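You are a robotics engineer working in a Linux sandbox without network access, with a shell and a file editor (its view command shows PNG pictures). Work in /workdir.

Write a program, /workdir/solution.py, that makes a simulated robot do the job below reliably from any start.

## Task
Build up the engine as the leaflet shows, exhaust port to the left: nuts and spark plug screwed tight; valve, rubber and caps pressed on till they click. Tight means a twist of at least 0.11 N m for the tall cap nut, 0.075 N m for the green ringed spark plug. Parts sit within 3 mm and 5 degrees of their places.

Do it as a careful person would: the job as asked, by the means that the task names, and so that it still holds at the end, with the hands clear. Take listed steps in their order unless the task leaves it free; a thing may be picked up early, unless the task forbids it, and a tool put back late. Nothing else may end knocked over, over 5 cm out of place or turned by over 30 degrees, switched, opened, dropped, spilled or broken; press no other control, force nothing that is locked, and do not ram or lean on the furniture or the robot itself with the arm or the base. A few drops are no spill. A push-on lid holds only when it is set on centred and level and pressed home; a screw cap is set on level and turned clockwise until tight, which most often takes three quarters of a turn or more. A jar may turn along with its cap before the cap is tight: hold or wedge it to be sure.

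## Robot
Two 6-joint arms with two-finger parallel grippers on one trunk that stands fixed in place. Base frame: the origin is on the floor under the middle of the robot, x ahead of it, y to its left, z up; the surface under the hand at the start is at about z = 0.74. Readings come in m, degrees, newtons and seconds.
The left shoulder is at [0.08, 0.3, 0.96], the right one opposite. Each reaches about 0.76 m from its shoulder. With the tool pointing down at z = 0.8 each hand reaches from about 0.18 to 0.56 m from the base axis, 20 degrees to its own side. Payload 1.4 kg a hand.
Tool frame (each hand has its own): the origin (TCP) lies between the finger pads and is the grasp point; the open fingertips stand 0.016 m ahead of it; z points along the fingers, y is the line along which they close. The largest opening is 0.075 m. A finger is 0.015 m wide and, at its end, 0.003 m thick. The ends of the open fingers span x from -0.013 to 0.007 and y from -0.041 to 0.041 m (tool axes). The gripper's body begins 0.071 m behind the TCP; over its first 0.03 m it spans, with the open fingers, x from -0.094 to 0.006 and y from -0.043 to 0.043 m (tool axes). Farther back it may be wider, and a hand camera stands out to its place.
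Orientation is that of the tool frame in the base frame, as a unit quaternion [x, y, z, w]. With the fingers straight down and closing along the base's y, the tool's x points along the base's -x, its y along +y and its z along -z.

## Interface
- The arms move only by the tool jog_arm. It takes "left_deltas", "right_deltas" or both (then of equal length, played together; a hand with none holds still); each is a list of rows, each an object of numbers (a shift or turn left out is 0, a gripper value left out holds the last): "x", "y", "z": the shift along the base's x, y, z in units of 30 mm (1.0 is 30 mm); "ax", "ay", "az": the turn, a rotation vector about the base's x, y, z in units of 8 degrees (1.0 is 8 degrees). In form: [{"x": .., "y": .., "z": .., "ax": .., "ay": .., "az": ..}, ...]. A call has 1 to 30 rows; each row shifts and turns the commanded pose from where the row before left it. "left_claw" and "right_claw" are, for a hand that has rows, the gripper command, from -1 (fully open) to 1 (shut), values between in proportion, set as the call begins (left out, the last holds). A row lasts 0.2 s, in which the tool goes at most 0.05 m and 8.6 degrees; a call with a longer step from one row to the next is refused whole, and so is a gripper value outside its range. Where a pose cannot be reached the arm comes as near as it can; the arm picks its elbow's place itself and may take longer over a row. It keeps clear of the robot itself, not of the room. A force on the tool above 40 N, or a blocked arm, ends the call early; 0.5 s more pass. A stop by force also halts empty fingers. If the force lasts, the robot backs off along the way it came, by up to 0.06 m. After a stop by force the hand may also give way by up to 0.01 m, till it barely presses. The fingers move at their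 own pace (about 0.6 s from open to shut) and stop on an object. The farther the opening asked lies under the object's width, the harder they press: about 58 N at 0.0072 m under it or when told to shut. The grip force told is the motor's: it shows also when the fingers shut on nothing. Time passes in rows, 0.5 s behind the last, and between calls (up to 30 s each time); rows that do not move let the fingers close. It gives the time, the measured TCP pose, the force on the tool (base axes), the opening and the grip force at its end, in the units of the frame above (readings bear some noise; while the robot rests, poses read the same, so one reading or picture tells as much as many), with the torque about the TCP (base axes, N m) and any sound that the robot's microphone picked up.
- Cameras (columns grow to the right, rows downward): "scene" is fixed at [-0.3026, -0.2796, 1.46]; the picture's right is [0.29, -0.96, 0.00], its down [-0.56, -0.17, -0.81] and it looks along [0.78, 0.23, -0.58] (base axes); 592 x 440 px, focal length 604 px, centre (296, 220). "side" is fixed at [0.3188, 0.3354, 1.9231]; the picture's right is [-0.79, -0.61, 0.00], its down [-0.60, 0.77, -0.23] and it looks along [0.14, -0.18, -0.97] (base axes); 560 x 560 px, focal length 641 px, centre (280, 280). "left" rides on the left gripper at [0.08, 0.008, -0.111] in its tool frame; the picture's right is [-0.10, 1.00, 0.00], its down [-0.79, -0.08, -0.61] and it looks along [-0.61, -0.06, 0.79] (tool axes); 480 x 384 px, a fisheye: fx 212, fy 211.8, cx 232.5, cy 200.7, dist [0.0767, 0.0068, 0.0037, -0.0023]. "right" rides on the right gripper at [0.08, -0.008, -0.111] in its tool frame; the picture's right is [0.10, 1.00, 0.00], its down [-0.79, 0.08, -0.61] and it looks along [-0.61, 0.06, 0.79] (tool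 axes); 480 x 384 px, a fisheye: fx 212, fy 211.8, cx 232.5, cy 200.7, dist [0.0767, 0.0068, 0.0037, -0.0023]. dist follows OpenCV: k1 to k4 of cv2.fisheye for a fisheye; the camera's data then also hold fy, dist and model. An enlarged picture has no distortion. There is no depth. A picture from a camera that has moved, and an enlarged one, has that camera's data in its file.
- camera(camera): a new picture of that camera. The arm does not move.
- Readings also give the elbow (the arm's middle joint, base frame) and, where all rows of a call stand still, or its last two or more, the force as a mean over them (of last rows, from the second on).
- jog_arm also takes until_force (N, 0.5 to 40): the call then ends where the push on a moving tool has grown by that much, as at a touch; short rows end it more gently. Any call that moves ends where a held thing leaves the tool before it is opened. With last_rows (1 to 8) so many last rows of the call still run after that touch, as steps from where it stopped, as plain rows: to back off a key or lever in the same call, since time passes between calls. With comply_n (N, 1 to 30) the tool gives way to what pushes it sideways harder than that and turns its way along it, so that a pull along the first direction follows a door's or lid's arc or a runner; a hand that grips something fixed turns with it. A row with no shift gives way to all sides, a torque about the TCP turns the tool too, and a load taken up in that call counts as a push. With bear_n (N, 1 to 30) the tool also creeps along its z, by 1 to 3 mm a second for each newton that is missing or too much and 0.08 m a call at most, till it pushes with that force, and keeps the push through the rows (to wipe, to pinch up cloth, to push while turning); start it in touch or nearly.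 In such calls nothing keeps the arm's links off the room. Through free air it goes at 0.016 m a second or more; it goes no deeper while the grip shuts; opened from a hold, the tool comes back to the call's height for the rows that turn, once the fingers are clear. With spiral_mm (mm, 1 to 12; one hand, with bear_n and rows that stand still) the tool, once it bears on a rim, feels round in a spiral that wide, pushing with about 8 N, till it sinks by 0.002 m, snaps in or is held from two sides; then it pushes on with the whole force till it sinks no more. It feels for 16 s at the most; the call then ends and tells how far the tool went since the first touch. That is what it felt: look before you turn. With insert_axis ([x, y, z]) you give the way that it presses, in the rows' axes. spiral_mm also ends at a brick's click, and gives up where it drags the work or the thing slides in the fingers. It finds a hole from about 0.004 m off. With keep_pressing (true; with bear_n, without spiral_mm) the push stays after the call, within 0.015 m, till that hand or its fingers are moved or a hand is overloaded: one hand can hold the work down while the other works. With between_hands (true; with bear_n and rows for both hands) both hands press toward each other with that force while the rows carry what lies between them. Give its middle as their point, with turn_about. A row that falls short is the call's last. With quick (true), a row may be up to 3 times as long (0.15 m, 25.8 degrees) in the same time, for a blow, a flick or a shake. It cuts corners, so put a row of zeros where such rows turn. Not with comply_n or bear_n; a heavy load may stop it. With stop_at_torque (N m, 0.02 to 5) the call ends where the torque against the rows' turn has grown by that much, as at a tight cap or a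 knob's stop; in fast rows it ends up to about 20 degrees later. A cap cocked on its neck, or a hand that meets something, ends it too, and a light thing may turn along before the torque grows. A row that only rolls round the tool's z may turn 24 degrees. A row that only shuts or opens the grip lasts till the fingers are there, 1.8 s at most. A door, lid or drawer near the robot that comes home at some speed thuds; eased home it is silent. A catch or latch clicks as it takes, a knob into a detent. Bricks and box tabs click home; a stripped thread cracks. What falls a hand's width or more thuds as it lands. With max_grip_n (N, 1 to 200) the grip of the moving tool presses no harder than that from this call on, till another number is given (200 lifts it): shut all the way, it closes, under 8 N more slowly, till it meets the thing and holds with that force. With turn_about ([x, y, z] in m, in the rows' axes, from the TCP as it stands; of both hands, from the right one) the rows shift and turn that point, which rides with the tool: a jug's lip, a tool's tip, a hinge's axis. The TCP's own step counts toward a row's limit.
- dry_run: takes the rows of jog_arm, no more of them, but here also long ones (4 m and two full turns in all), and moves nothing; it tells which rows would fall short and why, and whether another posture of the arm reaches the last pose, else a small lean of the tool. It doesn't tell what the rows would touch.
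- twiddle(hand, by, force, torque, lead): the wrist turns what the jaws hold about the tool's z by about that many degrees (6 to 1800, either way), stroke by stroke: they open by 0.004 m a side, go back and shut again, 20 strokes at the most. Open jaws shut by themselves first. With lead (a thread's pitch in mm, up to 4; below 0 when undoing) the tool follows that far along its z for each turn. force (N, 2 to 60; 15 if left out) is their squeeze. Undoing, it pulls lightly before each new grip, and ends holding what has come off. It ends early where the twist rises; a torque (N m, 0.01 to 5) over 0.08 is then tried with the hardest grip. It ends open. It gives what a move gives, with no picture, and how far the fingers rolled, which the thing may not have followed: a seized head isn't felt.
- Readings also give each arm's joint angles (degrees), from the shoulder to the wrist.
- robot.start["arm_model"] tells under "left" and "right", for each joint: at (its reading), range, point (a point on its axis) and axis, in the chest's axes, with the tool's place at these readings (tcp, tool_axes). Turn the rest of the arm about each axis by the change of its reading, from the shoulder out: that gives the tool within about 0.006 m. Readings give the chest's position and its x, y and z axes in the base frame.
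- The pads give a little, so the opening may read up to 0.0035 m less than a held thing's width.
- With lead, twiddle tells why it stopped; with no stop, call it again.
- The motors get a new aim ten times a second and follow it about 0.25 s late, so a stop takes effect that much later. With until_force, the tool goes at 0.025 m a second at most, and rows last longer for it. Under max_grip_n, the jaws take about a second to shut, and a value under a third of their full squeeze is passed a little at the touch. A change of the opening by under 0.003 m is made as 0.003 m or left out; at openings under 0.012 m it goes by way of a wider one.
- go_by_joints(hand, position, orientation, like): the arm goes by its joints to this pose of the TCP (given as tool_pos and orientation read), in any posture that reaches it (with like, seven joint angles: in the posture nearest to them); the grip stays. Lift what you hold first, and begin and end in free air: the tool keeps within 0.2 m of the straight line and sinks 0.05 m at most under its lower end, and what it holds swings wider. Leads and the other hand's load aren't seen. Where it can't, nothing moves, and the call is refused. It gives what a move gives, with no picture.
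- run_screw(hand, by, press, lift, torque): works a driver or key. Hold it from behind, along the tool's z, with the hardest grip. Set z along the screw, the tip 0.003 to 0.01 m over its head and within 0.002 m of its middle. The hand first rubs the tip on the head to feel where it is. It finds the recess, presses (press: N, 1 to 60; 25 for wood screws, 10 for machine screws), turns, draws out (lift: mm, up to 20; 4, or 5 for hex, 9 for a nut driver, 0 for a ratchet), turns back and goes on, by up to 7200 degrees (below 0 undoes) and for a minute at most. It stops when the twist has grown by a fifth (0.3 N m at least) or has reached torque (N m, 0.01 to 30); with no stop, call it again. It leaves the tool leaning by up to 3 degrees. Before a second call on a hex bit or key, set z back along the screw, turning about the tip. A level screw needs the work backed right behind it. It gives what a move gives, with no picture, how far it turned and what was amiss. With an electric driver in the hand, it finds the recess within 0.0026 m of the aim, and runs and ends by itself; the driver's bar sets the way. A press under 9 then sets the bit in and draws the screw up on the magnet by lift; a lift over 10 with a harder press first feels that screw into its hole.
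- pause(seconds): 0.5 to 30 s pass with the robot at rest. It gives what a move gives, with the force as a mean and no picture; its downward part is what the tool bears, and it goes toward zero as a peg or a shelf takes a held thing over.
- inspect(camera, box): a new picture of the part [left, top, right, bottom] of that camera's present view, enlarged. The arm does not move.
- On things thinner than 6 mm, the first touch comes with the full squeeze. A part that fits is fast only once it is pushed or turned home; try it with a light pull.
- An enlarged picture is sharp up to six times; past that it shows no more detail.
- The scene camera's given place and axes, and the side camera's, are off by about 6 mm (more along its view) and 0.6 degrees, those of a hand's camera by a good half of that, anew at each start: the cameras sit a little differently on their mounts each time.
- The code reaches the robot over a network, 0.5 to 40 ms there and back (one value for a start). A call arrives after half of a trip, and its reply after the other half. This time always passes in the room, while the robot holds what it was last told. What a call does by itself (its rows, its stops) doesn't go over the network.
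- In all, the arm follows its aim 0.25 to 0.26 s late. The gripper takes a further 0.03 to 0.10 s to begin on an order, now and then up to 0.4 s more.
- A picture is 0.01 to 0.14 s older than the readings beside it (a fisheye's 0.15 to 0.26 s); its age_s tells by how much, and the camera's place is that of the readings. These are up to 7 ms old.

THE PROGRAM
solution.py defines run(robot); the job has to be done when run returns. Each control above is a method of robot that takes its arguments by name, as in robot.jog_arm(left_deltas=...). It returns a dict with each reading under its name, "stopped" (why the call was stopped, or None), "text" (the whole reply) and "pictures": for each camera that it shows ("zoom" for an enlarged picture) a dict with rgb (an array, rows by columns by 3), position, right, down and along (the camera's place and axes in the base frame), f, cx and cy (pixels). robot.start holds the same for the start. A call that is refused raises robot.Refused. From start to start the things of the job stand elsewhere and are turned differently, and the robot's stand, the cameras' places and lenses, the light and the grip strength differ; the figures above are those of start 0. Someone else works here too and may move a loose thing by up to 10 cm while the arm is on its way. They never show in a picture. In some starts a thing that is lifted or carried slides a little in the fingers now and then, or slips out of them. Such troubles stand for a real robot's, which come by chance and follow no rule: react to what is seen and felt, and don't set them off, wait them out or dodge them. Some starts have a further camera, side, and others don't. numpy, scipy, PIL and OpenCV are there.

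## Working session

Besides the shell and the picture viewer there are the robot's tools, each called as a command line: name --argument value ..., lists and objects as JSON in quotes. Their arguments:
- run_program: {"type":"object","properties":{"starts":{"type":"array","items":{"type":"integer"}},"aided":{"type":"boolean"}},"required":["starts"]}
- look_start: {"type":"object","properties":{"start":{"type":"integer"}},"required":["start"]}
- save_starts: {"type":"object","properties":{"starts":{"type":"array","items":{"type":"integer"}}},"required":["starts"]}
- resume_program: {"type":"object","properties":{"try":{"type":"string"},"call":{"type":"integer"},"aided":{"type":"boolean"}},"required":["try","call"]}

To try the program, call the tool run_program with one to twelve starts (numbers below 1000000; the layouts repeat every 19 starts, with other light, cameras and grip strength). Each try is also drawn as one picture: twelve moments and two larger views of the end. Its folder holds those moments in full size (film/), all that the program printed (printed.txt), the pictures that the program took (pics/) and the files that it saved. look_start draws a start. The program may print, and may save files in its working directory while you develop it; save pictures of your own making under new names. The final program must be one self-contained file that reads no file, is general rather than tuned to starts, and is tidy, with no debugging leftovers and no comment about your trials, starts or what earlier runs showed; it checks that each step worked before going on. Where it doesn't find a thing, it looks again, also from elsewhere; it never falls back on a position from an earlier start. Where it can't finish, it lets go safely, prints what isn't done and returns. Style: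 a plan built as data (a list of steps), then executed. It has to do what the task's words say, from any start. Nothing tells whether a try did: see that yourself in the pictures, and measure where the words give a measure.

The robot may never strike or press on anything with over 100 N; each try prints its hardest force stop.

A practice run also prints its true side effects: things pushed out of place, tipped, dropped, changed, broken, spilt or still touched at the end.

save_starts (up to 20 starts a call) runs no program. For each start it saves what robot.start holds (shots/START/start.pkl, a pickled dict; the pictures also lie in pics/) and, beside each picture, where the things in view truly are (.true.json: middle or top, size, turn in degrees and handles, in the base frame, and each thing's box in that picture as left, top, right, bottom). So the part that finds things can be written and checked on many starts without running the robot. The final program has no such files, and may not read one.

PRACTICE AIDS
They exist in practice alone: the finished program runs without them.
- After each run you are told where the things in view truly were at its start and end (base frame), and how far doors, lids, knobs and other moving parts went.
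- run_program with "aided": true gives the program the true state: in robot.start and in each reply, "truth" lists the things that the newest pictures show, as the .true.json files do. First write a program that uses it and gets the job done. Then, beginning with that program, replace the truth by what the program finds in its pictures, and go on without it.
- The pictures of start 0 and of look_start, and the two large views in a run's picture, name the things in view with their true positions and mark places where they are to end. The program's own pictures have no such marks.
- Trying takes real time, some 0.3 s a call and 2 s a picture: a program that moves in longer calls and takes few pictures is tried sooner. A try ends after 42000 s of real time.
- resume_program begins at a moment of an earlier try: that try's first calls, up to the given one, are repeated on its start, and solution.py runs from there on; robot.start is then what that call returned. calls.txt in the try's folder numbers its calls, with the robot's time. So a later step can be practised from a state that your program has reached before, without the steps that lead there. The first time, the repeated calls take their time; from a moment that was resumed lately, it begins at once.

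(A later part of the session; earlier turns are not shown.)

```bash
cd /workdir; cat src/gr_finder.py src/gs_survey.py
```

```text
# ---------------------------------------------------------------- telling things by their colour and outline

# Redness, yellowness and brightness, each less that of the bench.
HUES = [("bench", 0, 0, -0.15), ("grey", -0.2, -0.15, 0), ("grey", -0.05, 0, -1.5), ("wood", 0.03, 0.21, 0.1),
        ("wood", -0.02, 0.09, 0.65), ("yellow", 0.03, 0.5, 0), ("copper", 0.29, 0.33, 0), ("copper", 0.15, 0.15, 0.7),
        ("green", -0.6, 0.1, 0), ("red", 0.35, -0.08, -0.1), ("scarlet", 0.85, 0.1, -0.1)]
HUE_SCALE = np.array([9, 9, 1.3], np.float32)


def fill(canvas, pixels):
    outline = cv2.convexHull(np.round(np.clip(pixels, -2e4, 2e4) * 8).astype(np.int32))
    cv2.fillConvexPoly(canvas, outline, 1, shift=3)


def bench_tint(views, cells):
    """The commonest colour that these views show at points of the bench."""
    samples = []
    for view in views:
        shown = cells[view.inside(view.project(cells))]
        columns, rows = view.project(shown[unhidden(view.eye(), shown, view.covers)]).astype(int).T
        samples.append(tint(view.soft[rows, columns]))
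    samples = np.vstack(samples)
    samples = samples[thinned(len(samples), 1500)]
    alike = np.linalg.norm(samples[:, None, :2] - samples[:, :2], axis=2) < 0.06
    warm = samples[:, :2].sum(1) > np.quantile(samples[:, :2].sum(1), 0.1) + 0.15
    return np.median(samples[alike[np.argmax(alike.sum(1) * (0.3 + warm))]], axis=0)


def hue_shares(rgb, bench):
    """For each named colour: how surely, out of 255, each pixel has it."""
    colour, named = tint(rgb) - np.float32(bench), collections.defaultdict(float)
    apart = np.array([np.sum(((colour - np.float32(hue[1:])) * HUE_SCALE) ** 2, -1) for hue in HUES])
    shares = np.exp(apart.min(0) - apart)
    for hue, share in zip(HUES, shares / shares.sum(0)):
        named[hue[0]] += share
    return {name: np.uint8(255 * share + 0.5) for name, share in named.items()}


class Chart:
    """A view at half size, sorted by colour, with masks for what is accounted for."""

    def __init__(self, view, room):
        self.view = view
        self.shares = hue_shares(cv2.resize(view.soft, None, fx=0.5, fy=0.5, interpolation=cv2.INTER_AREA), view.arm.bench)
        self.masks = collections.defaultdict(self.blank)
        self.paint(self.masks["bench"], apply(room.engine.T, level(list(itertools.product(*zip(*BENCH))), 0)))
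        for *centre, radius in view.limbs:
            self.paint(self.masks["blind"], centre + radius * 1.3 * np.vstack([np.eye(3), -np.eye(3)]))
        for body in view.covers + [room.trunk] + room.bodies:
            self.add(body)

    def blank(self):
        return np.zeros(self.shares["bench"].shape, np.uint8)

    def pixels(self, points):
        return (self.view.project(points) - 0.5) / 2

    def paint(self, canvas, points):
        """Fill the outline of the convex solid with these corners, as far as it is ahead of the camera."""
        camera = self.view.frame.world()
        depth = (points - camera[:3, 3]) @ camera[:3, 2] - 0.01
        near, far = points[depth <= 0], points[depth > 0]
        share = depth[depth > 0, None] / (depth[depth > 0, None] - depth[depth <= 0])
        if len(far):
            cuts = far[:, None] + share[..., None] * (near - far[:, None])
            fill(canvas, self.pixels(np.vstack([far, cuts.reshape(-1, 3)])))

    def add(self, body):
        T = body.world()
        for corners, colour in zip(body.shape.hulls, body.shape.colours):
            self.paint(self.masks[colour if colour in ("wood", "red") else "blind"], apply(T, corners))

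    def evidence(self, hues):
        """Up to 0.5 where a thing of these colours shows, down to -0.5 where it does not."""
        wide, narrow = ({name: change(self.masks[name], np.ones((5, 5), np.uint8)) for name in ("wood", "red", "blind")}
                        for change in (cv2.dilate, cv2.erode))
        share = sum(self.shares[hue] / 255 * (1 - wide.get(hue, 0)) for hue in hues)
        if hues is GREY:
            share = share + self.shares["bench"] / 510 * (narrow["wood"] | narrow["red"])
        return np.where(wide["blind"] | (1 - self.masks["bench"]), -0.04, share - 0.5).astype(np.float32)

    def shows(self, points):
        """The share of the points that are in plain sight."""
        inside = self.view.inside(self.view.project(points))
        columns, rows = np.round(self.pixels(points[inside])).astype(int).T
        return np.sum(self.masks["blind"][rows, columns] == 0) / len(points)


class Finder:
    """Finds things in a set of views, and adds them to the room."""

    def __init__(self, room, views):
        self.room, self.charts = room, [Chart(view, room) for view in views]
        self.hands = list(dict.fromkeys(view.frame.parent for view in views))

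    def add(self, body):
        self.room.bodies.append(body)
        for chart in self.charts:
            chart.add(body)

    def best_charts(self, point, radius, most=3):
        """The charts, one for each place of the camera, that show a ball best."""
        ring, worths = point + level(np.vstack([polygon(0.75 * radius, 8), [0, 0]]), 0), {}
        for chart in self.charts:
            share, view = chart.shows(ring), chart.view
            worth = share ** 3 / max(view.pixel_size(point), radius / 100) * unit(view.eye() - point)[2]
            if share > 0.3 and worth > worths.get(view.frame.parent, (0,))[0]:
                worths[view.frame.parent] = worth, chart
        ranked = sorted(worths.values(), key=lambda item: -item[0])
        return [chart for worth, chart in ranked[:most] if worth > 0.2 * ranked[0][0]]

    def spots(self, sort, most):
        """Where there are patches of a sort's colour that could be a thing of that sort."""
        size, found = np.sort(sort.shape.high - sort.shape.low), []
        for chart in self.charts:
            patches = cv2.morphologyEx((chart.found > 0.1).astype(np.uint8), cv2.MORPH_OPEN, np.ones((2, 2), np.uint8))
            _, _, stats, middles = cv2.connectedComponentsWithStats(patches)
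            for area, pixel in zip(stats[1:, 4], middles[1:] * 2 + 0.5):
                point = chart.view.on_level(pixel, TABLE + size[0] / 2)
                point = chart.view.on_level(pixel, self.room.floor(point[None])[0] + size[0] * 0.7)
                share = area * (2 * chart.view.pixel_size(point)) ** 2 / (size[1] * size[2])
                if 0.08 < share < 4 and area > 8:
                    found.append((min(share, 0.5, 1 / share) / chart.view.pixel_size(point) ** 0.3, point))
        spots, points, worth = [], np.array([point for _, point in found]), np.array([worth for worth, _ in found])
        while len(spots) < most and worth.any():
            near = np.linalg.norm(points[:, None] - points, axis=2) < 0.004 + 0.4 * sort.shape.radius
            group = near[np.argmax(near @ worth * (worth > 0))] * worth
            spots.append(group @ points / group.sum())
            worth[group > 0] = 0
        return spots

    def weigh(self, charts, shape, poses, slack):
        """Shift each pose to where the shape's upper faces best cover its colour. Gives the areas and poses."""
        centre = np.mean([apply(T, shape.middle) for T in poses], 0)
        centre[2] = min(centre[2], TABLE + 0.045)
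        cell = max(shape.radius / 16, 0.7 * MM)
        half, reach, patches, results = 26, math.ceil(slack / cell), [], []
        steps = np.arange(-half - reach, half + reach + 1) * cell
        grid = centre + np.stack(np.broadcast_arrays(steps, steps[:, None], 0.0), -1)
        for chart in charts:
            patch = cv2.remap(chart.found, chart.pixels(grid).astype(np.float32), None, cv2.INTER_LINEAR, borderValue=-0.04)
            patches.append(patch * np.float32(unit(chart.view.eye() - centre)[2] * cell ** 2 / len(charts)))
        ends = np.cumsum([len(hull) for hull in shape.hulls])[:-1]
        for T in poses:
            corners, total = apply(T, shape.corners), 0
            upper = np.split(shape.distance(shape.corners + T[2, :3] * MM) > 0.3 * MM, ends)
            for chart, patch in zip(charts, patches):
                eye = chart.view.eye()
                flat = eye + (corners - eye) * (centre[2] - eye[2]) / np.minimum(corners[:, 2:] - eye[2], -0.02)
                whole, tops = np.zeros((2, 2 * half + 1, 2 * half + 1), np.uint8)
                for pixels, top in zip(np.split((flat - centre)[:, :2] / cell + half, ends), upper):
                    fill(whole, pixels)
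                    if top.any():
                        fill(tops, pixels[top])
                total = total + cv2.matchTemplate(patch, np.float32(0.25 * whole + 0.75 * tops), cv2.TM_CCORR)
            area, shift = best_shift(total, cell)
            results.append((area, shifted(T, [*shift, 0])))
        return sorted(results, key=lambda result: -result[0])

    def candidates(self, charts, sort, spot):
        """The likeliest poses near a spot, each with the area that it accounts for and whether it lies flat."""
        shape, step = sort.shape, (5 if sort.shape.radius > 0.05 else 10) * DEG

        def placed(rests, point, sink=0.0):
            poses = [shifted(T, point * [1, 1, 0]) for rest in rests for T in sort.turned(rest, step)]
            return [shifted(self.room.dropped(shape, T), (sort.lift - sink) * Z) for T in poses]

        def best(poses, slack):
            first = self.weigh(charts, shape, poses, slack)
            other = [item for item in first if angle(first[0][1][:3, 0] + 2 * first[0][1][:3, 2],
                                                     item[1][:3, 0] + 2 * item[1][:3, 2]) > 50 * DEG]
            return first[:1] + other[:1]

        found = []
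        for rest in sort.rests:
            middle = spot
            for slack in (0.008 + 0.6 * shape.radius, 0.3 * shape.radius)[:1 + (shape.radius > 0.1)]:
                middle = apply(best(placed([rest], middle), slack)[0][1], shape.middle)
            for sink in {0.0, sort.lift}:
                found += [(area, T, True) for area, T in best(placed([rest], middle, sink), 0.2 * shape.radius)]
        middle = apply(max(found, key=lambda item: item[0])[1], shape.middle)
        floors = self.room.floor(middle + level(polygon(shape.radius, 12), 0))
        if sort.slants and floors.max() > TABLE:
            found += [(area, T, False) for area, T in best(placed(sort.slants, middle), 0.3 * shape.radius)]
        if floors.max() > TABLE + 0.02:
            steep = [T for T in sort.rests + sort.slants if T[2, 2] > 0.7]
            for sink in (0.012, 0.027):
                found += [(area, T, False) for area, T in best(placed(steep, spot, sink), 0.6 * shape.radius)]
        return found

    def refine(self, charts, body, flat):
        """Fit a body's edges. Gives the share of them that were found, and their number."""
        views = [chart.view for chart in charts]
        hands, pairs = [view.frame.parent for view in views], [(view, body) for view in views]
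        before, covers = [hand.T for hand in hands], self.room.bodies
        slack, tilt = 0.003 + 0.04 * body.shape.radius, (0.7 if flat else 8) * DEG
        body.doubt((slack, slack, 0.0003 if flat else 0.004), (tilt, tilt, 6 * DEG), np.eye(3))
        free = [body] + [hand.doubt(0.6 * MM, 1e-4) for hand in hands]
        fit(pairs, free, covers, slack, 200)
        results = np.array(fit(pairs, free, covers, MM, 200))
        for hand, T in zip(hands, before):
            hand.T = T
        return results[:, 0] @ results[:, 1] / max(results[:, 1].sum(), 1), results[:, 1].mean()

    def clashes(self, body, others):
        inside = apply(body.T, (body.shape.skin[:, :3] + body.shape.middle) / 2)
        return any(np.mean(other.shape.distance(apply(inv(other.world()), inside)) < 0) > 0.05 for other in others)

    def judge(self, sort, spot, hint=None):
        """The best thing of a sort near a spot or at a hinted pose, or None."""
        charts, shape = self.best_charts(spot, sort.shape.radius), sort.shape
        if not charts:
            return None
        full = 0.35 * np.prod(np.sort(shape.high - shape.low)[1:])

        def tried(T, flat):
            body = Part(sort, T)
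            match, count = self.refine(charts, body, flat)
            area = self.weigh(charts, shape, [body.T], 1e-6)[0][0] / full
            body.flat, body.merit = flat, 0.5 + (match - 0.5) * min(count / 50, 1) + 0.2 * np.clip(area, 0, 1.5) + 0.03 * flat
            body.support = (match - 0.4) * count ** 0.5 + 3 * area + 0.3 * flat
            trace('  cand', sort.name, apply(inv(self.room.engine.T), body.centre()) * 1000, angle(body.T[:3, 2], Z) / DEG, flat, area, match, count, body.merit, body.support)
            return body

        found = self.candidates(charts, sort, spot) if hint is None else [(1.0, hint, True)]
        most = max(area for area, _, _ in found)
        bodies = [tried(T, flat) for area, T, flat in found if area > 0.25 * most > 0]
        solid = [body for body in self.room.bodies if body.name != "block"]
        bodies = [body for body in bodies if body.merit > 0.74 and not self.clashes(body, solid)]
        if bodies:
            best = max(bodies, key=lambda body: body.merit)
            twins = [best.T @ twin for twin in sort.twins]
            twins = [T for T in twins if not best.flat or any(abs(T[2, 2] - rest[2, 2]) < 0.1 for rest in sort.rests)]
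            return max([best] + [tried(T, best.flat) for T in twins], key=lambda body: body.support)
        return None

    def find(self, wanted, hints=(), spots=None):
        """Look for things of sorts that share their colours; the list names a sort once for each thing.

        Hints are pairs of a sort and a pose at which it is likely to be. With spots, it looks only there."""
        wanted, found = list(wanted), []
        for chart in self.charts:
            chart.found = chart.evidence(wanted[0].hues)
        results = [self.judge(sort, apply(T, sort.shape.middle), T) for sort, T in hints if sort in wanted]
        results += [self.judge(sort, spot) for sort in dict.fromkeys(wanted)
                    for spot in spots or self.spots(sort, 2 + 2 * len(wanted))]
        for body in sorted(filter(None, results), key=lambda body: -body.merit):
            if not self.clashes(body, found):
                trace(' found', body.name, apply(inv(self.room.engine.T), body.centre()) * 1000, angle(body.T[:3, 2], Z) / DEG, body.merit, body.kind in wanted)
            if body.kind in wanted and not self.clashes(body, found):
                wanted.remove(body.kind)
                found.append(body)
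                self.add(body)
        return found

    def align(self, bodies):
        """Make the places of the camera agree with each other on the big things."""
        engine = self.room.engine
        pairs = [(chart.view, body) for body in [engine] + bodies
                 for chart in self.best_charts(body.centre(), 0.7 * body.shape.radius, len(self.hands))]
        free = [hand.doubt(1.5 * MM, 0.25 * DEG) for hand in self.hands]
        for body in bodies:
            body.T = pose((*body.T[:2, 3], TABLE), rot(Z * heading(body.T[:3, 0])))
            free.append(body.doubt((0.003, 0.003, 1e-5), (1e-5, 1e-5, 0.02)))
        fit(pairs, free, self.room.bodies, 4 * MM, 250)


# ---------------------------------------------------------------- finding the things on the bench

FIXTURES = [BLOCK, BOARD, RACK, LEAFLET]
BIG_THINGS = [[BLOCK, BOARD], [BASE_GASKET], [HEAD_GASKET], [RACK], [BARREL, HEAD], [LEAFLET]]
SMALL_THINGS = [[OIL_CAP, WASHER], [PLUG_CAP], [VALVE, RUBBER, PLUG], [NUT, DOWEL]]


class Survey(Eyes):
    """Looking over the bench."""

    def __init__(self, robot):
        super().__init__(robot)
        self.eyes = []

    def things(self, *sorts):
        return [body for body in self.room.bodies if getattr(body, "kind", None) in sorts]

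    def loose(self, kind):
        return [part for part in self.things(kind) if not part.fitted]

    def nearest_arm(self, point):
        return min(self.arms, key=lambda arm: norm(arm.linkage.foot - point))

    def bench_cells(self):
        grid = np.array(list(itertools.product(np.arange(-0.54, 0.53, 0.025), np.arange(-0.25, 0.33, 0.025))))
        cells = apply(self.engine.T, level(grid, 0.01))
        return cells[(cells[:, 0] > 0.18) & (self.engine.shape.distance(level(grid, 0.014)) > 0.003)]

    def scan(self, cells, times, far=(0.33, 0.45)):
        """Pictures that show each of these points from so many sides. The camera shuns the places of earlier scans."""
        wanted, tries, sides, earlier = np.full(len(cells), times), np.zeros(len(cells)), [], self.eyes
        apart = np.linalg.norm(cells[:, None] - cells, axis=2)

        def want(eyes):
            return sum(6 * np.exp(-np.sum((eyes - eye) ** 2, 1) / 0.12 ** 2) for eye in earlier)

        for _ in range(6 * times):
            worth = wanted * (tries < times)
            if worth.sum() < max(len(cells) / 30, 1):
                return
            chosen = np.argmax((apart < 0.2) @ worth * (worth > 0))
            target = cells[chosen]
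            tries[apart[chosen] < 0.09] += 1
            arm = self.nearest_arm(target)
            arm.other.park()
            covers = self.covers(arm) + [self.room.trunk]
            if not arm.face(target, far, (45, 90), want, lambda eye: unhidden(eye, target[None], covers)[0]):
                continue
            views = [arm.picture(target, 0.3)]
            earlier.append(views[0].eye())
            way = earlier[-1] - cells
            local = apply(inv(views[0].frame.world()), cells)
            todo = (wanted > 0) & (np.linalg.norm(way, axis=1) < 0.55) & (unit(way)[:, 2] > 0.6)
            todo &= np.all(np.abs(local[:, :2]) < local[:, 2:] * [1.3, 1.0], axis=1)
            for side in sides:
                todo &= np.sum(side * unit(way), 1) < math.cos(15 * DEG)
            todo[todo] = unhidden(earlier[-1], cells[todo], covers + views[0].covers)
            todo &= past_balls(earlier[-1], cells, views[0].limbs)
            sides.append(np.zeros_like(cells))
            while todo.any() and len(views) < 9:
                gain = (apart < 0.1) @ (todo * 1.0) * todo
                if gain.max() < 6 and len(views) > 1:
                    break
                views.append(arm.picture(cells[todo & (apart[gain.argmax()] < 0.1)].mean(0), 0.11))
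                shown = todo & views[-1].inside(views[-1].project(cells), 25)
                wanted[shown] -= 1
                sides[-1][shown] = unit(way[shown])
                todo[shown], todo[gain.argmax()] = False, False
            yield from views

    def close_views(self, part, count):
        """A wide and a close picture of a part from each of so many sides; one of them shows an end of it."""
        point, radius, axis, ways = part.centre(), part.shape.radius, part.world()[:3, 2], []
        ring = point + level(np.vstack([polygon(0.7 * radius, 6), [0, 0]]), 0)

        def want(eyes):
            way = unit(eyes - point)
            return sum((5 * np.exp(-np.sum((way - old) ** 2, 1) / 0.35 ** 2) for old in ways), 3 * np.maximum(0.6 - abs(way @ axis), 0))

        for _ in range(count):
            for share, arm in itertools.product((0.8, 0.4), sorted(self.arms, key=lambda one: norm(one.linkage.foot - point))):
                covers = [body for body in self.room.bodies if body.shape.distance(apply(inv(body.world()), point[None]))[0] > 0
                          and body is not part] + [self.room.trunk]
                arm.other.park()
                if arm.face(point, (0.17 + radius, 0.3 + radius), (40, 90), want, lambda eye: unhidden(eye, ring, covers).mean() > share):
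                    yield from (arm.picture(point, 0.2), arm.picture(point, radius + 0.025))
                    ways.append(unit(apply(arm.hand.T, arm.mount[:3, 3]) - point))
                    break

    def hints(self):
        """Where things are likely to be, going by those that have been found."""
        hints = []
        for board in self.things(BOARD):
            hints += [(WASHER, board.T @ pose((x * MM, y * MM, 0.015))) for x, y in WASHER_RIBS]
            hints += [(NUT, board.T @ pose((x * MM, y * MM, 0.008))) for x, y in PEGS[:4]]
        for gasket in self.loose(BASE_GASKET) + self.loose(HEAD_GASKET):
            hints += [(RACK, pose((*gasket.T[:2, 3], TABLE), rot(Z * (heading(gasket.T[:3, 0]) + k * math.pi / 2))) @ pose(0.06 * X))
                      for k in range(4)]
        return hints

    def finder(self, views):
        for arm in self.arms:
            if arm.bench is None and any(view.arm is arm for view in views):
                arm.bench = bench_tint([view for view in views if view.arm is arm], self.bench_cells())
        return Finder(self.room, views)

    def survey(self, cells, far=(0.33, 0.45)):
        """Look over these points of the bench for all the things that are not yet known."""
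        views = list(self.scan(cells, 2, far))
        self.room.bodies = [body for body in self.room.bodies if body.name != "unknown"]
        finder = self.finder(views)
        for groups in (BIG_THINGS, SMALL_THINGS):
            for group in groups:
                wanted = [sort for sort in group for _ in range(sort.count - len(self.things(sort)))]
                if wanted:
                    finder.find(wanted, self.hints())
            if groups is BIG_THINGS:
                finder.align(self.things(*FIXTURES))

    def find_port(self, barrel, views):
        """Turn the barrel by quarter turns, till its exhaust port is where the pictures show it."""
        evidence, quarters = np.zeros(4), [turn(Z, k * math.pi / 2) for k in range(4)]
        for view in views:
            bare = Body("barrel", BARE_BARREL, barrel.T)
            covers = [bare] + [body for body in self.room.bodies if body is not barrel]
            fit([(view, bare)], [bare.doubt(2 * MM, 0.5 * DEG)], covers, reach=4 * MM)
            for k, quarter in enumerate(quarters):
                port = Body("port", PORT, bare.T @ quarter)
                match, edges = fit([(view, port)], [port.doubt(0.2 * MM, 0.1 * DEG)], covers, MM)[0]
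                evidence[k] += (match - 0.55) * edges
            trace('port', evidence)
            if evidence.max() > max(np.sort(evidence)[-2], 0) + 25:
                break
        barrel.T = barrel.T @ quarters[evidence.argmax()]

    def look_at(self, part):
        """Find a loose part anew from close by, however it lies. Gives None if it is not there."""
        further = self.close_views(part, 5)
        views = list(itertools.islice(further, 4))
        if not views:
            return part
        self.room.bodies.remove(part)
        finder = self.finder(views)
        finder.align([body for body in self.things(*FIXTURES) if norm(body.centre() - part.centre()) < 0.25])
        found = finder.find([part.kind], [(part.kind, part.T)], [part.centre()])
        if found and found[0].merit < 0.8:
            self.room.bodies.remove(found.pop())
        if found and part.kind is BARREL:
            self.find_port(found[0], itertools.islice(itertools.chain(views, further), 1, None, 2))
        for view in views[1::2]: show(view, found, 'look at')
        trace('look at', part.name, [(gap(part.T, new.T) * np.repeat([1000, 1 / DEG], 3), round(float(new.merit), 2)) for new in found])
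        return found[0] if found else None

    def search(self, kind, last):
        """Look for a part round the place where it was last known to be, and then all over the bench."""
        cells = self.bench_cells()
        nearby = [] if last is None else [(cells[np.linalg.norm((cells - last)[:, :2], axis=1) < 0.15], (0.26, 0.38))]
        for area, far in nearby + [(cells, (0.33, 0.45)), (cells, (0.26, 0.36))]:
            self.survey(area, far)
            for part in self.loose(kind):
                part = self.look_at(part)
                if part is not None:
                    return part
        raise Trouble(f"no {kind.name} is to be found")
```

```bash
cd /workdir; cat src/c_vision.py; cat dev/snaps.py; cat dev/t62.py; cat dev/par.sh; nproc
```

```text
# ---------------------------------------------------------------- fitting shapes to pictures

class Frame:
    """A pose within a parent frame, with what is known of it before a fit."""

    fuzz = 0.05  # by how many pixels its outline may seem too large or too small

    def __init__(self, T, parent=None, shape=None):
        self.T, self.parent, self.shape = T.copy(), parent, shape
        self.prior, self.info, self.spread = self.T, np.zeros((6, 6)), np.zeros((6, 6))

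    def world(self):
        return self.T if self.parent is None else self.parent.world() @ self.T

    def chain(self):
        return [self] + ([] if self.parent is None else self.parent.chain())

    def doubt(self, shift, turn_by, axes=None):
        """Take the pose as known to these standard deviations, along its own axes or the given ones."""
        sigma = np.r_[np.broadcast_to(shift, 3), np.broadcast_to(turn_by, 3)]
        R = np.eye(3) if axes is None else axes.T @ self.world()[:3, :3]
        both = np.kron(np.eye(2), R)
        self.prior, self.info = self.T.copy(), both.T @ np.diag(sigma ** -2.0) @ both
        return self


class View:
    """A pinhole picture, taken from a frame whose axes are right, down and along."""

    def __init__(self, picture, frame):
        self.rgb, self.frame = picture["rgb"], frame
        self.f, self.centre = float(picture["f"]), np.array([picture["cx"], picture["cy"]]) - 0.5
        self.size = np.array(self.rgb.shape[1::-1])
        self.maps, self.covers = {}, []

    @property
    @functools.lru_cache(maxsize=6)
    def soft(self):
        return cv2.GaussianBlur(self.rgb.astype(np.float32), (0, 0), 0.7)

    def eye(self):
        return self.frame.world()[:3, 3]

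    def project(self, points):
        p = apply(inv(self.frame.world()), points)
        return p[..., :2] / np.maximum(p[..., 2:], 1e-3) * self.f + self.centre

    def inside(self, pixels, border=3):
        return np.all((pixels >= border) & (pixels < self.size - 1 - border), axis=-1)

    def ray(self, pixels):
        flat = (np.asarray(pixels, float) - self.centre) / self.f
        return unit(np.concatenate([flat, np.ones_like(flat[..., :1])], -1)) @ self.frame.world()[:3, :3].T

    def on_level(self, pixels, z):
        ray = self.ray(pixels)
        return self.eye() + ray * (z - self.eye()[2]) / np.minimum(ray[..., 2:], -1e-3)

    def pixel_size(self, point):
        return float(apply(inv(self.frame.world()), point)[2]) / self.f

    def normals(self, points, along):
        """Pixels of edge points, the normals there, and how squarely each edge is seen."""
        pixels = self.project(points)
        step = self.project(points + along * 1e-4) - pixels
        square = np.linalg.norm(np.cross(unit(points - self.eye()), along), axis=1)
        return pixels, unit(step) @ np.array([[0.0, 1], [-1, 0]]), square

    def steps(self, pixels, normals, reach):
        """The offsets and strengths of colour steps along each normal."""
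        offsets = np.arange(-reach - 2, reach + 3, dtype=np.float32)
        profile = 0
        for side in (-1.2, 0, 1.2):
            centre = pixels + side * normals[:, ::-1] * [1, -1]
            grid = (centre[:, None] + offsets[None, :, None] * normals[:, None]).astype(np.float32)
            profile = profile + cv2.remap(self.soft, grid, None, cv2.INTER_LINEAR,
                                          borderMode=cv2.BORDER_REPLICATE) / 3
        change = np.linalg.norm(profile[:, 2:] - profile[:, :-2], axis=2)
        before, peak, after = change[:, :-2], change[:, 1:-1], change[:, 2:]
        is_peak = (peak > before) & (peak >= after)
        exact = offsets[2:-2] + 0.5 * (after - before) / np.maximum(2 * peak - before - after, 1e-3) * is_peak
        contrast = np.maximum(peak - 2.5, 0) / (profile[:, 2:-2].mean(2) + 40)
        strength = is_peak * contrast / (contrast + 0.06)
        best = np.argsort(-strength, axis=1)[:, :6]
        return np.take_along_axis(exact, best, 1), np.take_along_axis(strength, best, 1)

    def edge_maps(self, shrink):
        """How strongly an edge of each of eight directions lies at or next to each pixel."""
        if shrink not in self.maps:
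            small = cv2.resize(self.soft, None, fx=1 / shrink, fy=1 / shrink, interpolation=cv2.INTER_AREA)
            gx, gy = (cv2.Sobel(small, cv2.CV_32F, k, 1 - k) / 4 for k in (1, 0))
            xx, xy, yy = (np.einsum("ijk,ijk->ij", a, b) for a, b in ((gx, gx), (gx, gy), (gy, gy)))
            contrast = np.maximum(np.sqrt(xx + yy) - 3, 0) / (small.mean(2) + 40)
            strength = contrast / (contrast + 0.1) / (xx + yy + 1e-3) ** 3
            maps = []
            for c, s in polygon(1.0, 16)[:8].astype(np.float32):
                response = strength * (c * c * xx + 2 * c * s * xy + s * s * yy) ** 3
                maps.append(cv2.GaussianBlur(response, (0, 0), 0.7))
            self.maps[shrink] = maps
        return self.maps[shrink]


def unhidden(eye, points, covers, owner=None):
    """Which of the points the covering bodies leave in sight."""
    seen = np.ones(len(points), bool)
    for body in covers:
        if not seen.any():
            break
        back = inv(body.world())
        grow = -0.25 * MM if body is owner else getattr(body, "halo", -0.25 * MM)
        seen[seen] = ~body.shape.hides(apply(back, eye), apply(back, points[seen]), grow)
    return seen


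def past_balls(eye, points, balls):
    """Which of the points these balls (rows of x, y, z and radius) leave in sight."""
    rays, ways = unit(points - eye)[:, None], balls[:, :3] - eye
    along = np.maximum(np.sum(rays * ways, -1, keepdims=True), 0)
    return np.all(np.linalg.norm(ways - along * rays, axis=-1) > 1.3 * balls[:, 3], axis=1)


def visible(view, body, covers, most, border=4):
    """The edge points of a body that a view shows: their numbers, points and directions in its frame."""
    T = body.world()
    points, along, exists = body.shape.outline(apply(inv(T), view.eye()))
    pixels, _, square = view.normals(apply(T, points), along @ T[:3, :3].T)
    keep = np.flatnonzero(exists & view.inside(pixels, border) & (square > 0.3))
    keep = keep[thinned(len(keep), 3 * most)]
    covers = [body] + [c for c in dict.fromkeys(view.covers + list(covers)) if c is not body]
    keep = keep[unhidden(view.eye(), apply(T, points[keep]), covers, body)]
    keep = keep[thinned(len(keep), most)]
    return keep, points[keep], along[keep]


def thinned(count, most):
    return np.sort(np.argsort(np.arange(count) * 0.618034 % 1)[:most])


class Trace:
    """The edges of one body in one view, with the colour steps found near them."""

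    def __init__(self, view, body, covers, reach, most):
        self.view, self.body = view, body
        self.numbers, self.points, along = visible(view, body, covers, most)
        T = body.world()
        self.pixels, self.normals, _ = view.normals(apply(T, self.points), along @ T[:3, :3].T)
        self.offsets = self.strengths = np.zeros((0, 1))
        self.swell, self.outward, self.reach = 0.0, np.zeros(0), 4
        if len(self.points):
            grain = view.pixel_size(apply(T, self.points.mean(0)))
            self.reach = int(np.clip(reach / max(grain, 1e-5), 4, 36))
            self.offsets, self.strengths = view.steps(self.pixels, self.normals, self.reach)
            spokes = self.pixels - self.pixels.mean(0)
            self.outward = np.sum(spokes * self.normals, 1) / (np.linalg.norm(spokes, axis=1).mean() + 1)

    def match(self, sigma):
        """The distance from each edge point to its likeliest step, and the belief in that step."""
        moved = np.sum((self.view.project(apply(self.body.world(), self.points)) - self.pixels) * self.normals, 1)
        errors = self.offsets - (moved + self.swell * self.outward)[:, None]
        belief = self.strengths * np.exp(-0.5 * (errors / sigma) ** 2)
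        best = belief.argmax(1)[:, None]
        return np.take_along_axis(errors, best, 1)[:, 0], np.take_along_axis(belief, best, 1)[:, 0]

    def pull(self):
        """The world points, and how a shift of each moves its pixel along the normal."""
        world = apply(self.body.world(), self.points)
        camera = self.view.frame.world()
        p = apply(inv(camera), world)
        slope = np.c_[self.normals, -np.sum(self.normals * p[:, :2], 1) / p[:, 2]] * self.view.f / p[:, 2:]
        return world, slope @ camera[:3, :3].T

    def jacobian(self, free):
        world, slope = self.pull()
        J = np.zeros((len(world), 6 * len(free)))
        for k, frame in enumerate(free):
            sign = (frame in self.body.chain()) - (frame in self.view.frame.chain())
            if sign:
                T = frame.world()
                J[:, 6 * k:6 * k + 6] = sign * np.c_[slope @ T[:3, :3], np.cross(world - T[:3, 3], slope) @ T[:3, :3]]
        return J


def fit(pairs, free, covers=(), reach=2.5 * MM, most=350):
    """Move the free frames till each (view, body) pair's edges lie on colour steps.

    Gives for each pair the share of its edge points that found a step, and how many there were."""
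    size = 6 * len(free)
    for span, finest, shares in ((reach, 1.6, np.linspace(1, 0, 6)), (0, 0.8, (0.6, 0.4, 0.2, 0, 0))):
        traces = [Trace(view, body, covers, span, most) for view, body in pairs]
        for share in shares:
            total = np.diag(np.r_[np.zeros(size), [trace.body.fuzz ** -2 for trace in traces]])
            push = -total @ np.r_[np.zeros(size), [trace.swell for trace in traces]]
            for trace, column in zip(traces, np.eye(len(traces))):
                if len(trace.points):
                    sigma = finest * (0.6 * trace.reach / finest) ** share
                    errors, belief = trace.match(sigma)
                    weight = belief / (belief + 0.25) / max(sigma, 1.0) ** 2 / (1 + len(errors) / 150)
                    J = np.hstack([trace.jacobian(free), np.outer(trace.outward, column)])
                    total += J.T @ (J * weight[:, None])
                    push += J.T @ (weight * errors)
            for k, frame in enumerate(free):
                own = slice(6 * k, 6 * k + 6)
                total[own, own] += frame.info
                push[own] -= frame.info @ between(frame.prior, frame.T)
            step = np.linalg.solve(total, push)
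            for k, frame in enumerate(free):
                frame.T = nudge(frame.T, step[6 * k:6 * k + 6])
            for trace, change in zip(traces, step[size:]):
                trace.swell += change
    spread = np.linalg.inv(total)
    for k, frame in enumerate(free):
        frame.spread = spread[6 * k:6 * k + 6, 6 * k:6 * k + 6]
    return [(float(np.mean(np.minimum(t.match(1.2)[1] / 0.5, 1))) if len(t.points) else 0.0, len(t.points))
            for t in traces]


def overall(results):
    """The match of all the pairs of a fit together."""
    return sum(match * edges for match, edges in results) / (sum(edges for _, edges in results) + 1)


def gather(layers, pixels, reach):
    """The mean of each pixel's layer round that pixel, for every shift up to reach."""
    total = np.zeros((2 * reach + 1,) * 2, np.float32)
    for layer, (u, v) in zip(layers, np.round(pixels).astype(int).tolist()):
        top, left = max(v - reach, 0), max(u - reach, 0)
        patch = layer[top:max(v + reach + 1, 0), left:max(u + reach + 1, 0)]
        top, left = top - v + reach, left - u + reach
        total[top:top + patch.shape[0], left:left + patch.shape[1]] += patch
    return total / max(len(pixels), 1)


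def edge_scores(view, pixels, normals, shrink, reach):
    maps = view.edge_maps(shrink)
    direction = np.round(np.arctan2(normals[:, 1], normals[:, 0]) * 8 / math.pi).astype(int) % 8
    return gather([maps[d] for d in direction], (pixels + 0.5) / shrink - 0.5, reach)


def best_shift(scores, shrink):
    v, u = np.unravel_index(scores.argmax(), scores.shape)
    return float(scores[v, u]), (np.array([u, v]) - len(scores) // 2) * float(shrink)


def guesses(view, body, covers, motions, reach, shrink, keep=1, most=160):
    """Try world motions of a body, each with every small shift in the picture.

    Gives the best ones: the score, the motion, and the turn about the eye that makes the shift."""
    found, T = [], body.world()
    _, points, along = visible(view, body, covers, most, border=-reach * shrink // 2)
    if len(points) < 8:
        return [(0.0, np.eye(4), np.eye(4))]
    for motion in motions:
        world = apply(motion @ T, points)
        pixels, normals, _ = view.normals(world, along @ (motion @ T)[:3, :3].T)
        score, shift = best_shift(edge_scores(view, pixels, normals, shrink, reach), shrink)
        middle = pixels.mean(0)
        found.append((score, motion, about(view.eye(), swing(view.ray(middle), view.ray(middle + shift)))))
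    return sorted(found, key=lambda item: -item[0])[:keep]


def refind(view, body, covers, motions, slack, shift, turn_by, axes):
    """Fit a body that may be off by some slack, or by one of the motions. Gives its match and its edge count.

    Shift and turn_by are the doubts along the axes."""
    start, centre, results = body.T.copy(), body.centre(), []
    pixels = slack / view.pixel_size(centre)
    shrink = max(2, round(pixels / 20))
    for _, motion, glance in guesses(view, body, covers, motions, max(round(pixels / shrink), 2), shrink, keep=2):
        ray, way = unit(apply(glance @ motion, centre) - view.eye()), centre - view.eye()
        far = np.sum((way @ axes) * (ray @ axes) / np.square(shift)) / np.sum(np.square(ray @ axes / shift))
        body.T = start
        move_frame(body, shifted(motion, view.eye() + far * ray - apply(motion, centre)))
        fit([(view, body)], [body.doubt(shift, turn_by, axes)], covers, reach=2 * MM + body.shape.radius / 20)
        results.append((fit([(view, body)], [body], covers, MM)[0], body.T.copy()))
    result, body.T = max(results, key=lambda item: item[0][0])
    return result


def hunt(view, body, covers, pivot, axes, known):
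    """Fit a body that has slipped about a pivot from many first guesses, the later ones drawn round the best so far.

    Gives its match; that of its present pose is known."""
    chance, start, best = np.random.default_rng(0), body.T.copy(), (known, body.T.copy())
    for count in range(240):
        body.T = (start if count < 100 or count % 3 == 0 else best[1]).copy()
        shift, turn_by = chance.normal(0, [[5 * MM, 1.5 * MM, 5 * MM], [5 * DEG, 10 * DEG, 4 * DEG]]) @ axes.T
        move_frame(body, shifted(about(pivot, rot(turn_by)), shift))
        match = refind(view, body, covers, [np.eye(4)], 0.008, np.array([4, 2, 4]) * MM, 4 * DEG, axes)[0]
        best = max(best, (match - 0.5 * norm(gap(start, body.T)[3:]) ** 2, body.T), key=lambda result: result[0])
        if best[0] > 0.82:
            break
    body.T = best[1]
    trace('hunt', count, best[0], G6(start, body.T))
    return best[0]


def move_frame(frame, motion):
    """Move a frame by a motion given in base axes."""
    frame.T = frame.T @ inv(frame.world()) @ motion @ frame.world()


"""offline access to snapshots: for s in Snaps(run).of('line_up'): e,a,k=s.load(); e.line_up(*a,**k)"""
import glob,pickle,io,zlib,sys,os
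for _f in sorted(glob.glob('/workdir/src/[a-z]*_*.py')): exec(compile(open(_f).read(),_f,'exec'))
OFFLINE=True
exec(open('/workdir/dev/harness.py').read())
sys.path.insert(0,"/workdir/dev")
SHOWN=[]
def show(view,bodies,name='',covers=()):
    im=(255*(view.rgb[...,::-1]/255.)**(1/1.3)).astype(np.uint8).copy()
    for k,b in enumerate(bodies):
        n,p,a=visible(view,b,covers,300,border=0)
        for u,v in view.project(apply(b.world(),p)): cv2.circle(im,(int(round(u*4)),int(round(v*4))),3,[(0,255,0),(255,255,0),(255,0,255),(0,255,255)][k%4],-1,cv2.LINE_AA,2)
    cv2.putText(im,f'{ROBOT.n} {name}',(4,14),0,.5,(0,255,255),1);SHOWN.append(im)
def sheet(cols=4,scale=.8,ims=None):
    ims=[cv2.resize(i,(int(480*scale),)*2,interpolation=cv2.INTER_AREA) for i in (SHOWN if ims is None else ims)];ims+=[ims[0]*0]*(-len(ims)%cols)
    cv2.imwrite('/tmp/a.png',np.vstack([np.hstack(ims[k:k+cols]) for k in range(0,len(ims),cols)]))
def record(*a): pass
def checkpoint(*a): pass
def _all(path):
    out=[]
    with open(path,'rb') as f:
        while 1:
            try: out.append(pickle.load(f))
            except EOFError: return out
class Played:
    class Refused(Exception): pass
    def __init__(s,run,n): s.run,s.n=run,n
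    def __getattr__(s,k):
        def call(**a):
            s.n+=1;kind,r=s.run.replies[s.n]
            if kind!=k: raise StopIteration(f'{s.n}: {kind} was called, not {k}')
            r=dict(r)
            if k=='inspect': r['pictures']={'zoom':{**r['pictures']['zoom'],'rgb':s.run.picture(s.n)}}
            return r
        return call
class Run:
    def __init__(s,name):
        s.dir=sorted(glob.glob(f'/workdir/runs/{name}' if '_' in str(name) else f'/workdir/runs/{name}_*'))[0];s.name=os.path.basename(s.dir)
        s.replies={n:(k,r) for n,k,r in _all(s.dir+'/replies.pkl')};s.snaps=_all(s.dir+'/snaps.pkl');s.shapes=[]
        for d in _all(s.dir+'/shapes.pkl'): o=Shape.__new__(Shape);o.__dict__.update(d);s.shapes.append(o)
    def picture(s,n):
        if not hasattr(s,'files'):
            f=sorted(glob.glob(s.dir+'/pics/*_zoom.png'),key=lambda f:int(os.path.basename(f).split('_')[0]));ns=[k for k in sorted(s.replies) if s.replies[k][0]=='inspect']
            s.files=dict(zip(ns[::-1],f[::-1]))
        return cv2.imread(s.files[n])[...,::-1].copy()
    def of(s,*tags): return [x for x in s.snaps if x[0] in tags]
    def at(s,n,tag=None): return [x for x in s.snaps if x[1]<n and tag in (None,x[0])][-1]
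    def load(s,x):
        global ROBOT
        ROBOT=Played(s,x[1]);names=_named();names['ROBOT']=ROBOT
        class U(pickle.Unpickler):
            def persistent_load(u,k): return (np.zeros(k[1],np.uint8) if k[0]=='blank' else s.shapes[k[1]]) if isinstance(k,tuple) else names[k]
        e,(a,k)=U(io.BytesIO(zlib.decompress(x[3]))).load()
        if 'upgrade' in globals(): upgrade(e)
        return e,a,k
    def redo(s,x):
        e,a,k=s.load(x);return e,a,getattr(e,x[0])(*a,**k)
exec(open('t30.py').read())
import time
np.set_printoptions(precision=2,suppress=True,linewidth=200)
ONLY=os.environ.get('ONLY')
def feas(n):
    e=got(n);e.__class__=Job;out=[];t0=time.time();e.tips=None
    for a in e.arms: a.q=FOLDED;a.load=None
    for b in e.room.bodies:
        if isinstance(b,Part): b.shunned=0.
    for s in PLAN:
        parts=e.loose(s.kind)
        if not parts or s.bearer and not e.things(s.bearer): out.append(s.kind.name+':absent');continue
        best=([],np.inf,parts[0])
        if not ONLY or s.kind.name in ONLY.split(','):
            for p in parts:
                m,c=e.moves(s,p)
                if c<best[1]: best=m,c,p
                if c<4: break
            m,c,p=best
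            if c>8 or len(m)>2 or ONLY or any(norm(rotvec(x.skew[:3,:3]))>.01 for x in m):
                r=min(norm((p.centre()-a.linkage.foot)[:2]) for a in e.arms)
                out.append(f"{s.kind.name}:{''.join(x.arm.side[0] for x in m)}/{c:.0f}"+(f"[r{r:.2f} x{p.centre()[0]:.2f} e{tuple(int(x) for x in apply(inv(e.engine.T),p.centre())*1000)} t{angle(p.T[:3,2],Z)/DEG:.0f}]" if not m else f'~{norm(rotvec(m[0].skew[:3,:3]))/DEG:.0f}'))
        p=best[2];p.T=e.seat(s);p.fitted=True
        if s.finish=='screw' and (not ONLY or s.kind.name in ONLY.split(',')):
            try:
                a,P=e.stroke(p,e.seat(s),THREADS[s.kind])
                if len(P)<17: out.append(f"stroke{len(P)*7.5-7.5}")
            except Trouble: out.append('NOSTROKE '+s.kind.name)
    print(n,'%.0fs'%(time.time()-t0),' '.join(out),flush=True)
for n in map(int,sys.argv[1:]): feas(n)
# par.sh script.py [layouts]: runs on two cores
s=$1;shift;L=${@:-0 1 2 3 4 5 6 7 8 9 10 11 12 13 14 15 16 17 18}
echo $L | tr ' ' '\n' | xargs -P 2 -n 1 python3 $s > /tmp/par.out 2>/tmp/par.err; sort -n /tmp/par.out | cut -c1-${W:-400}; tail -5 /tmp/par.err | cut -c1-200
2
```

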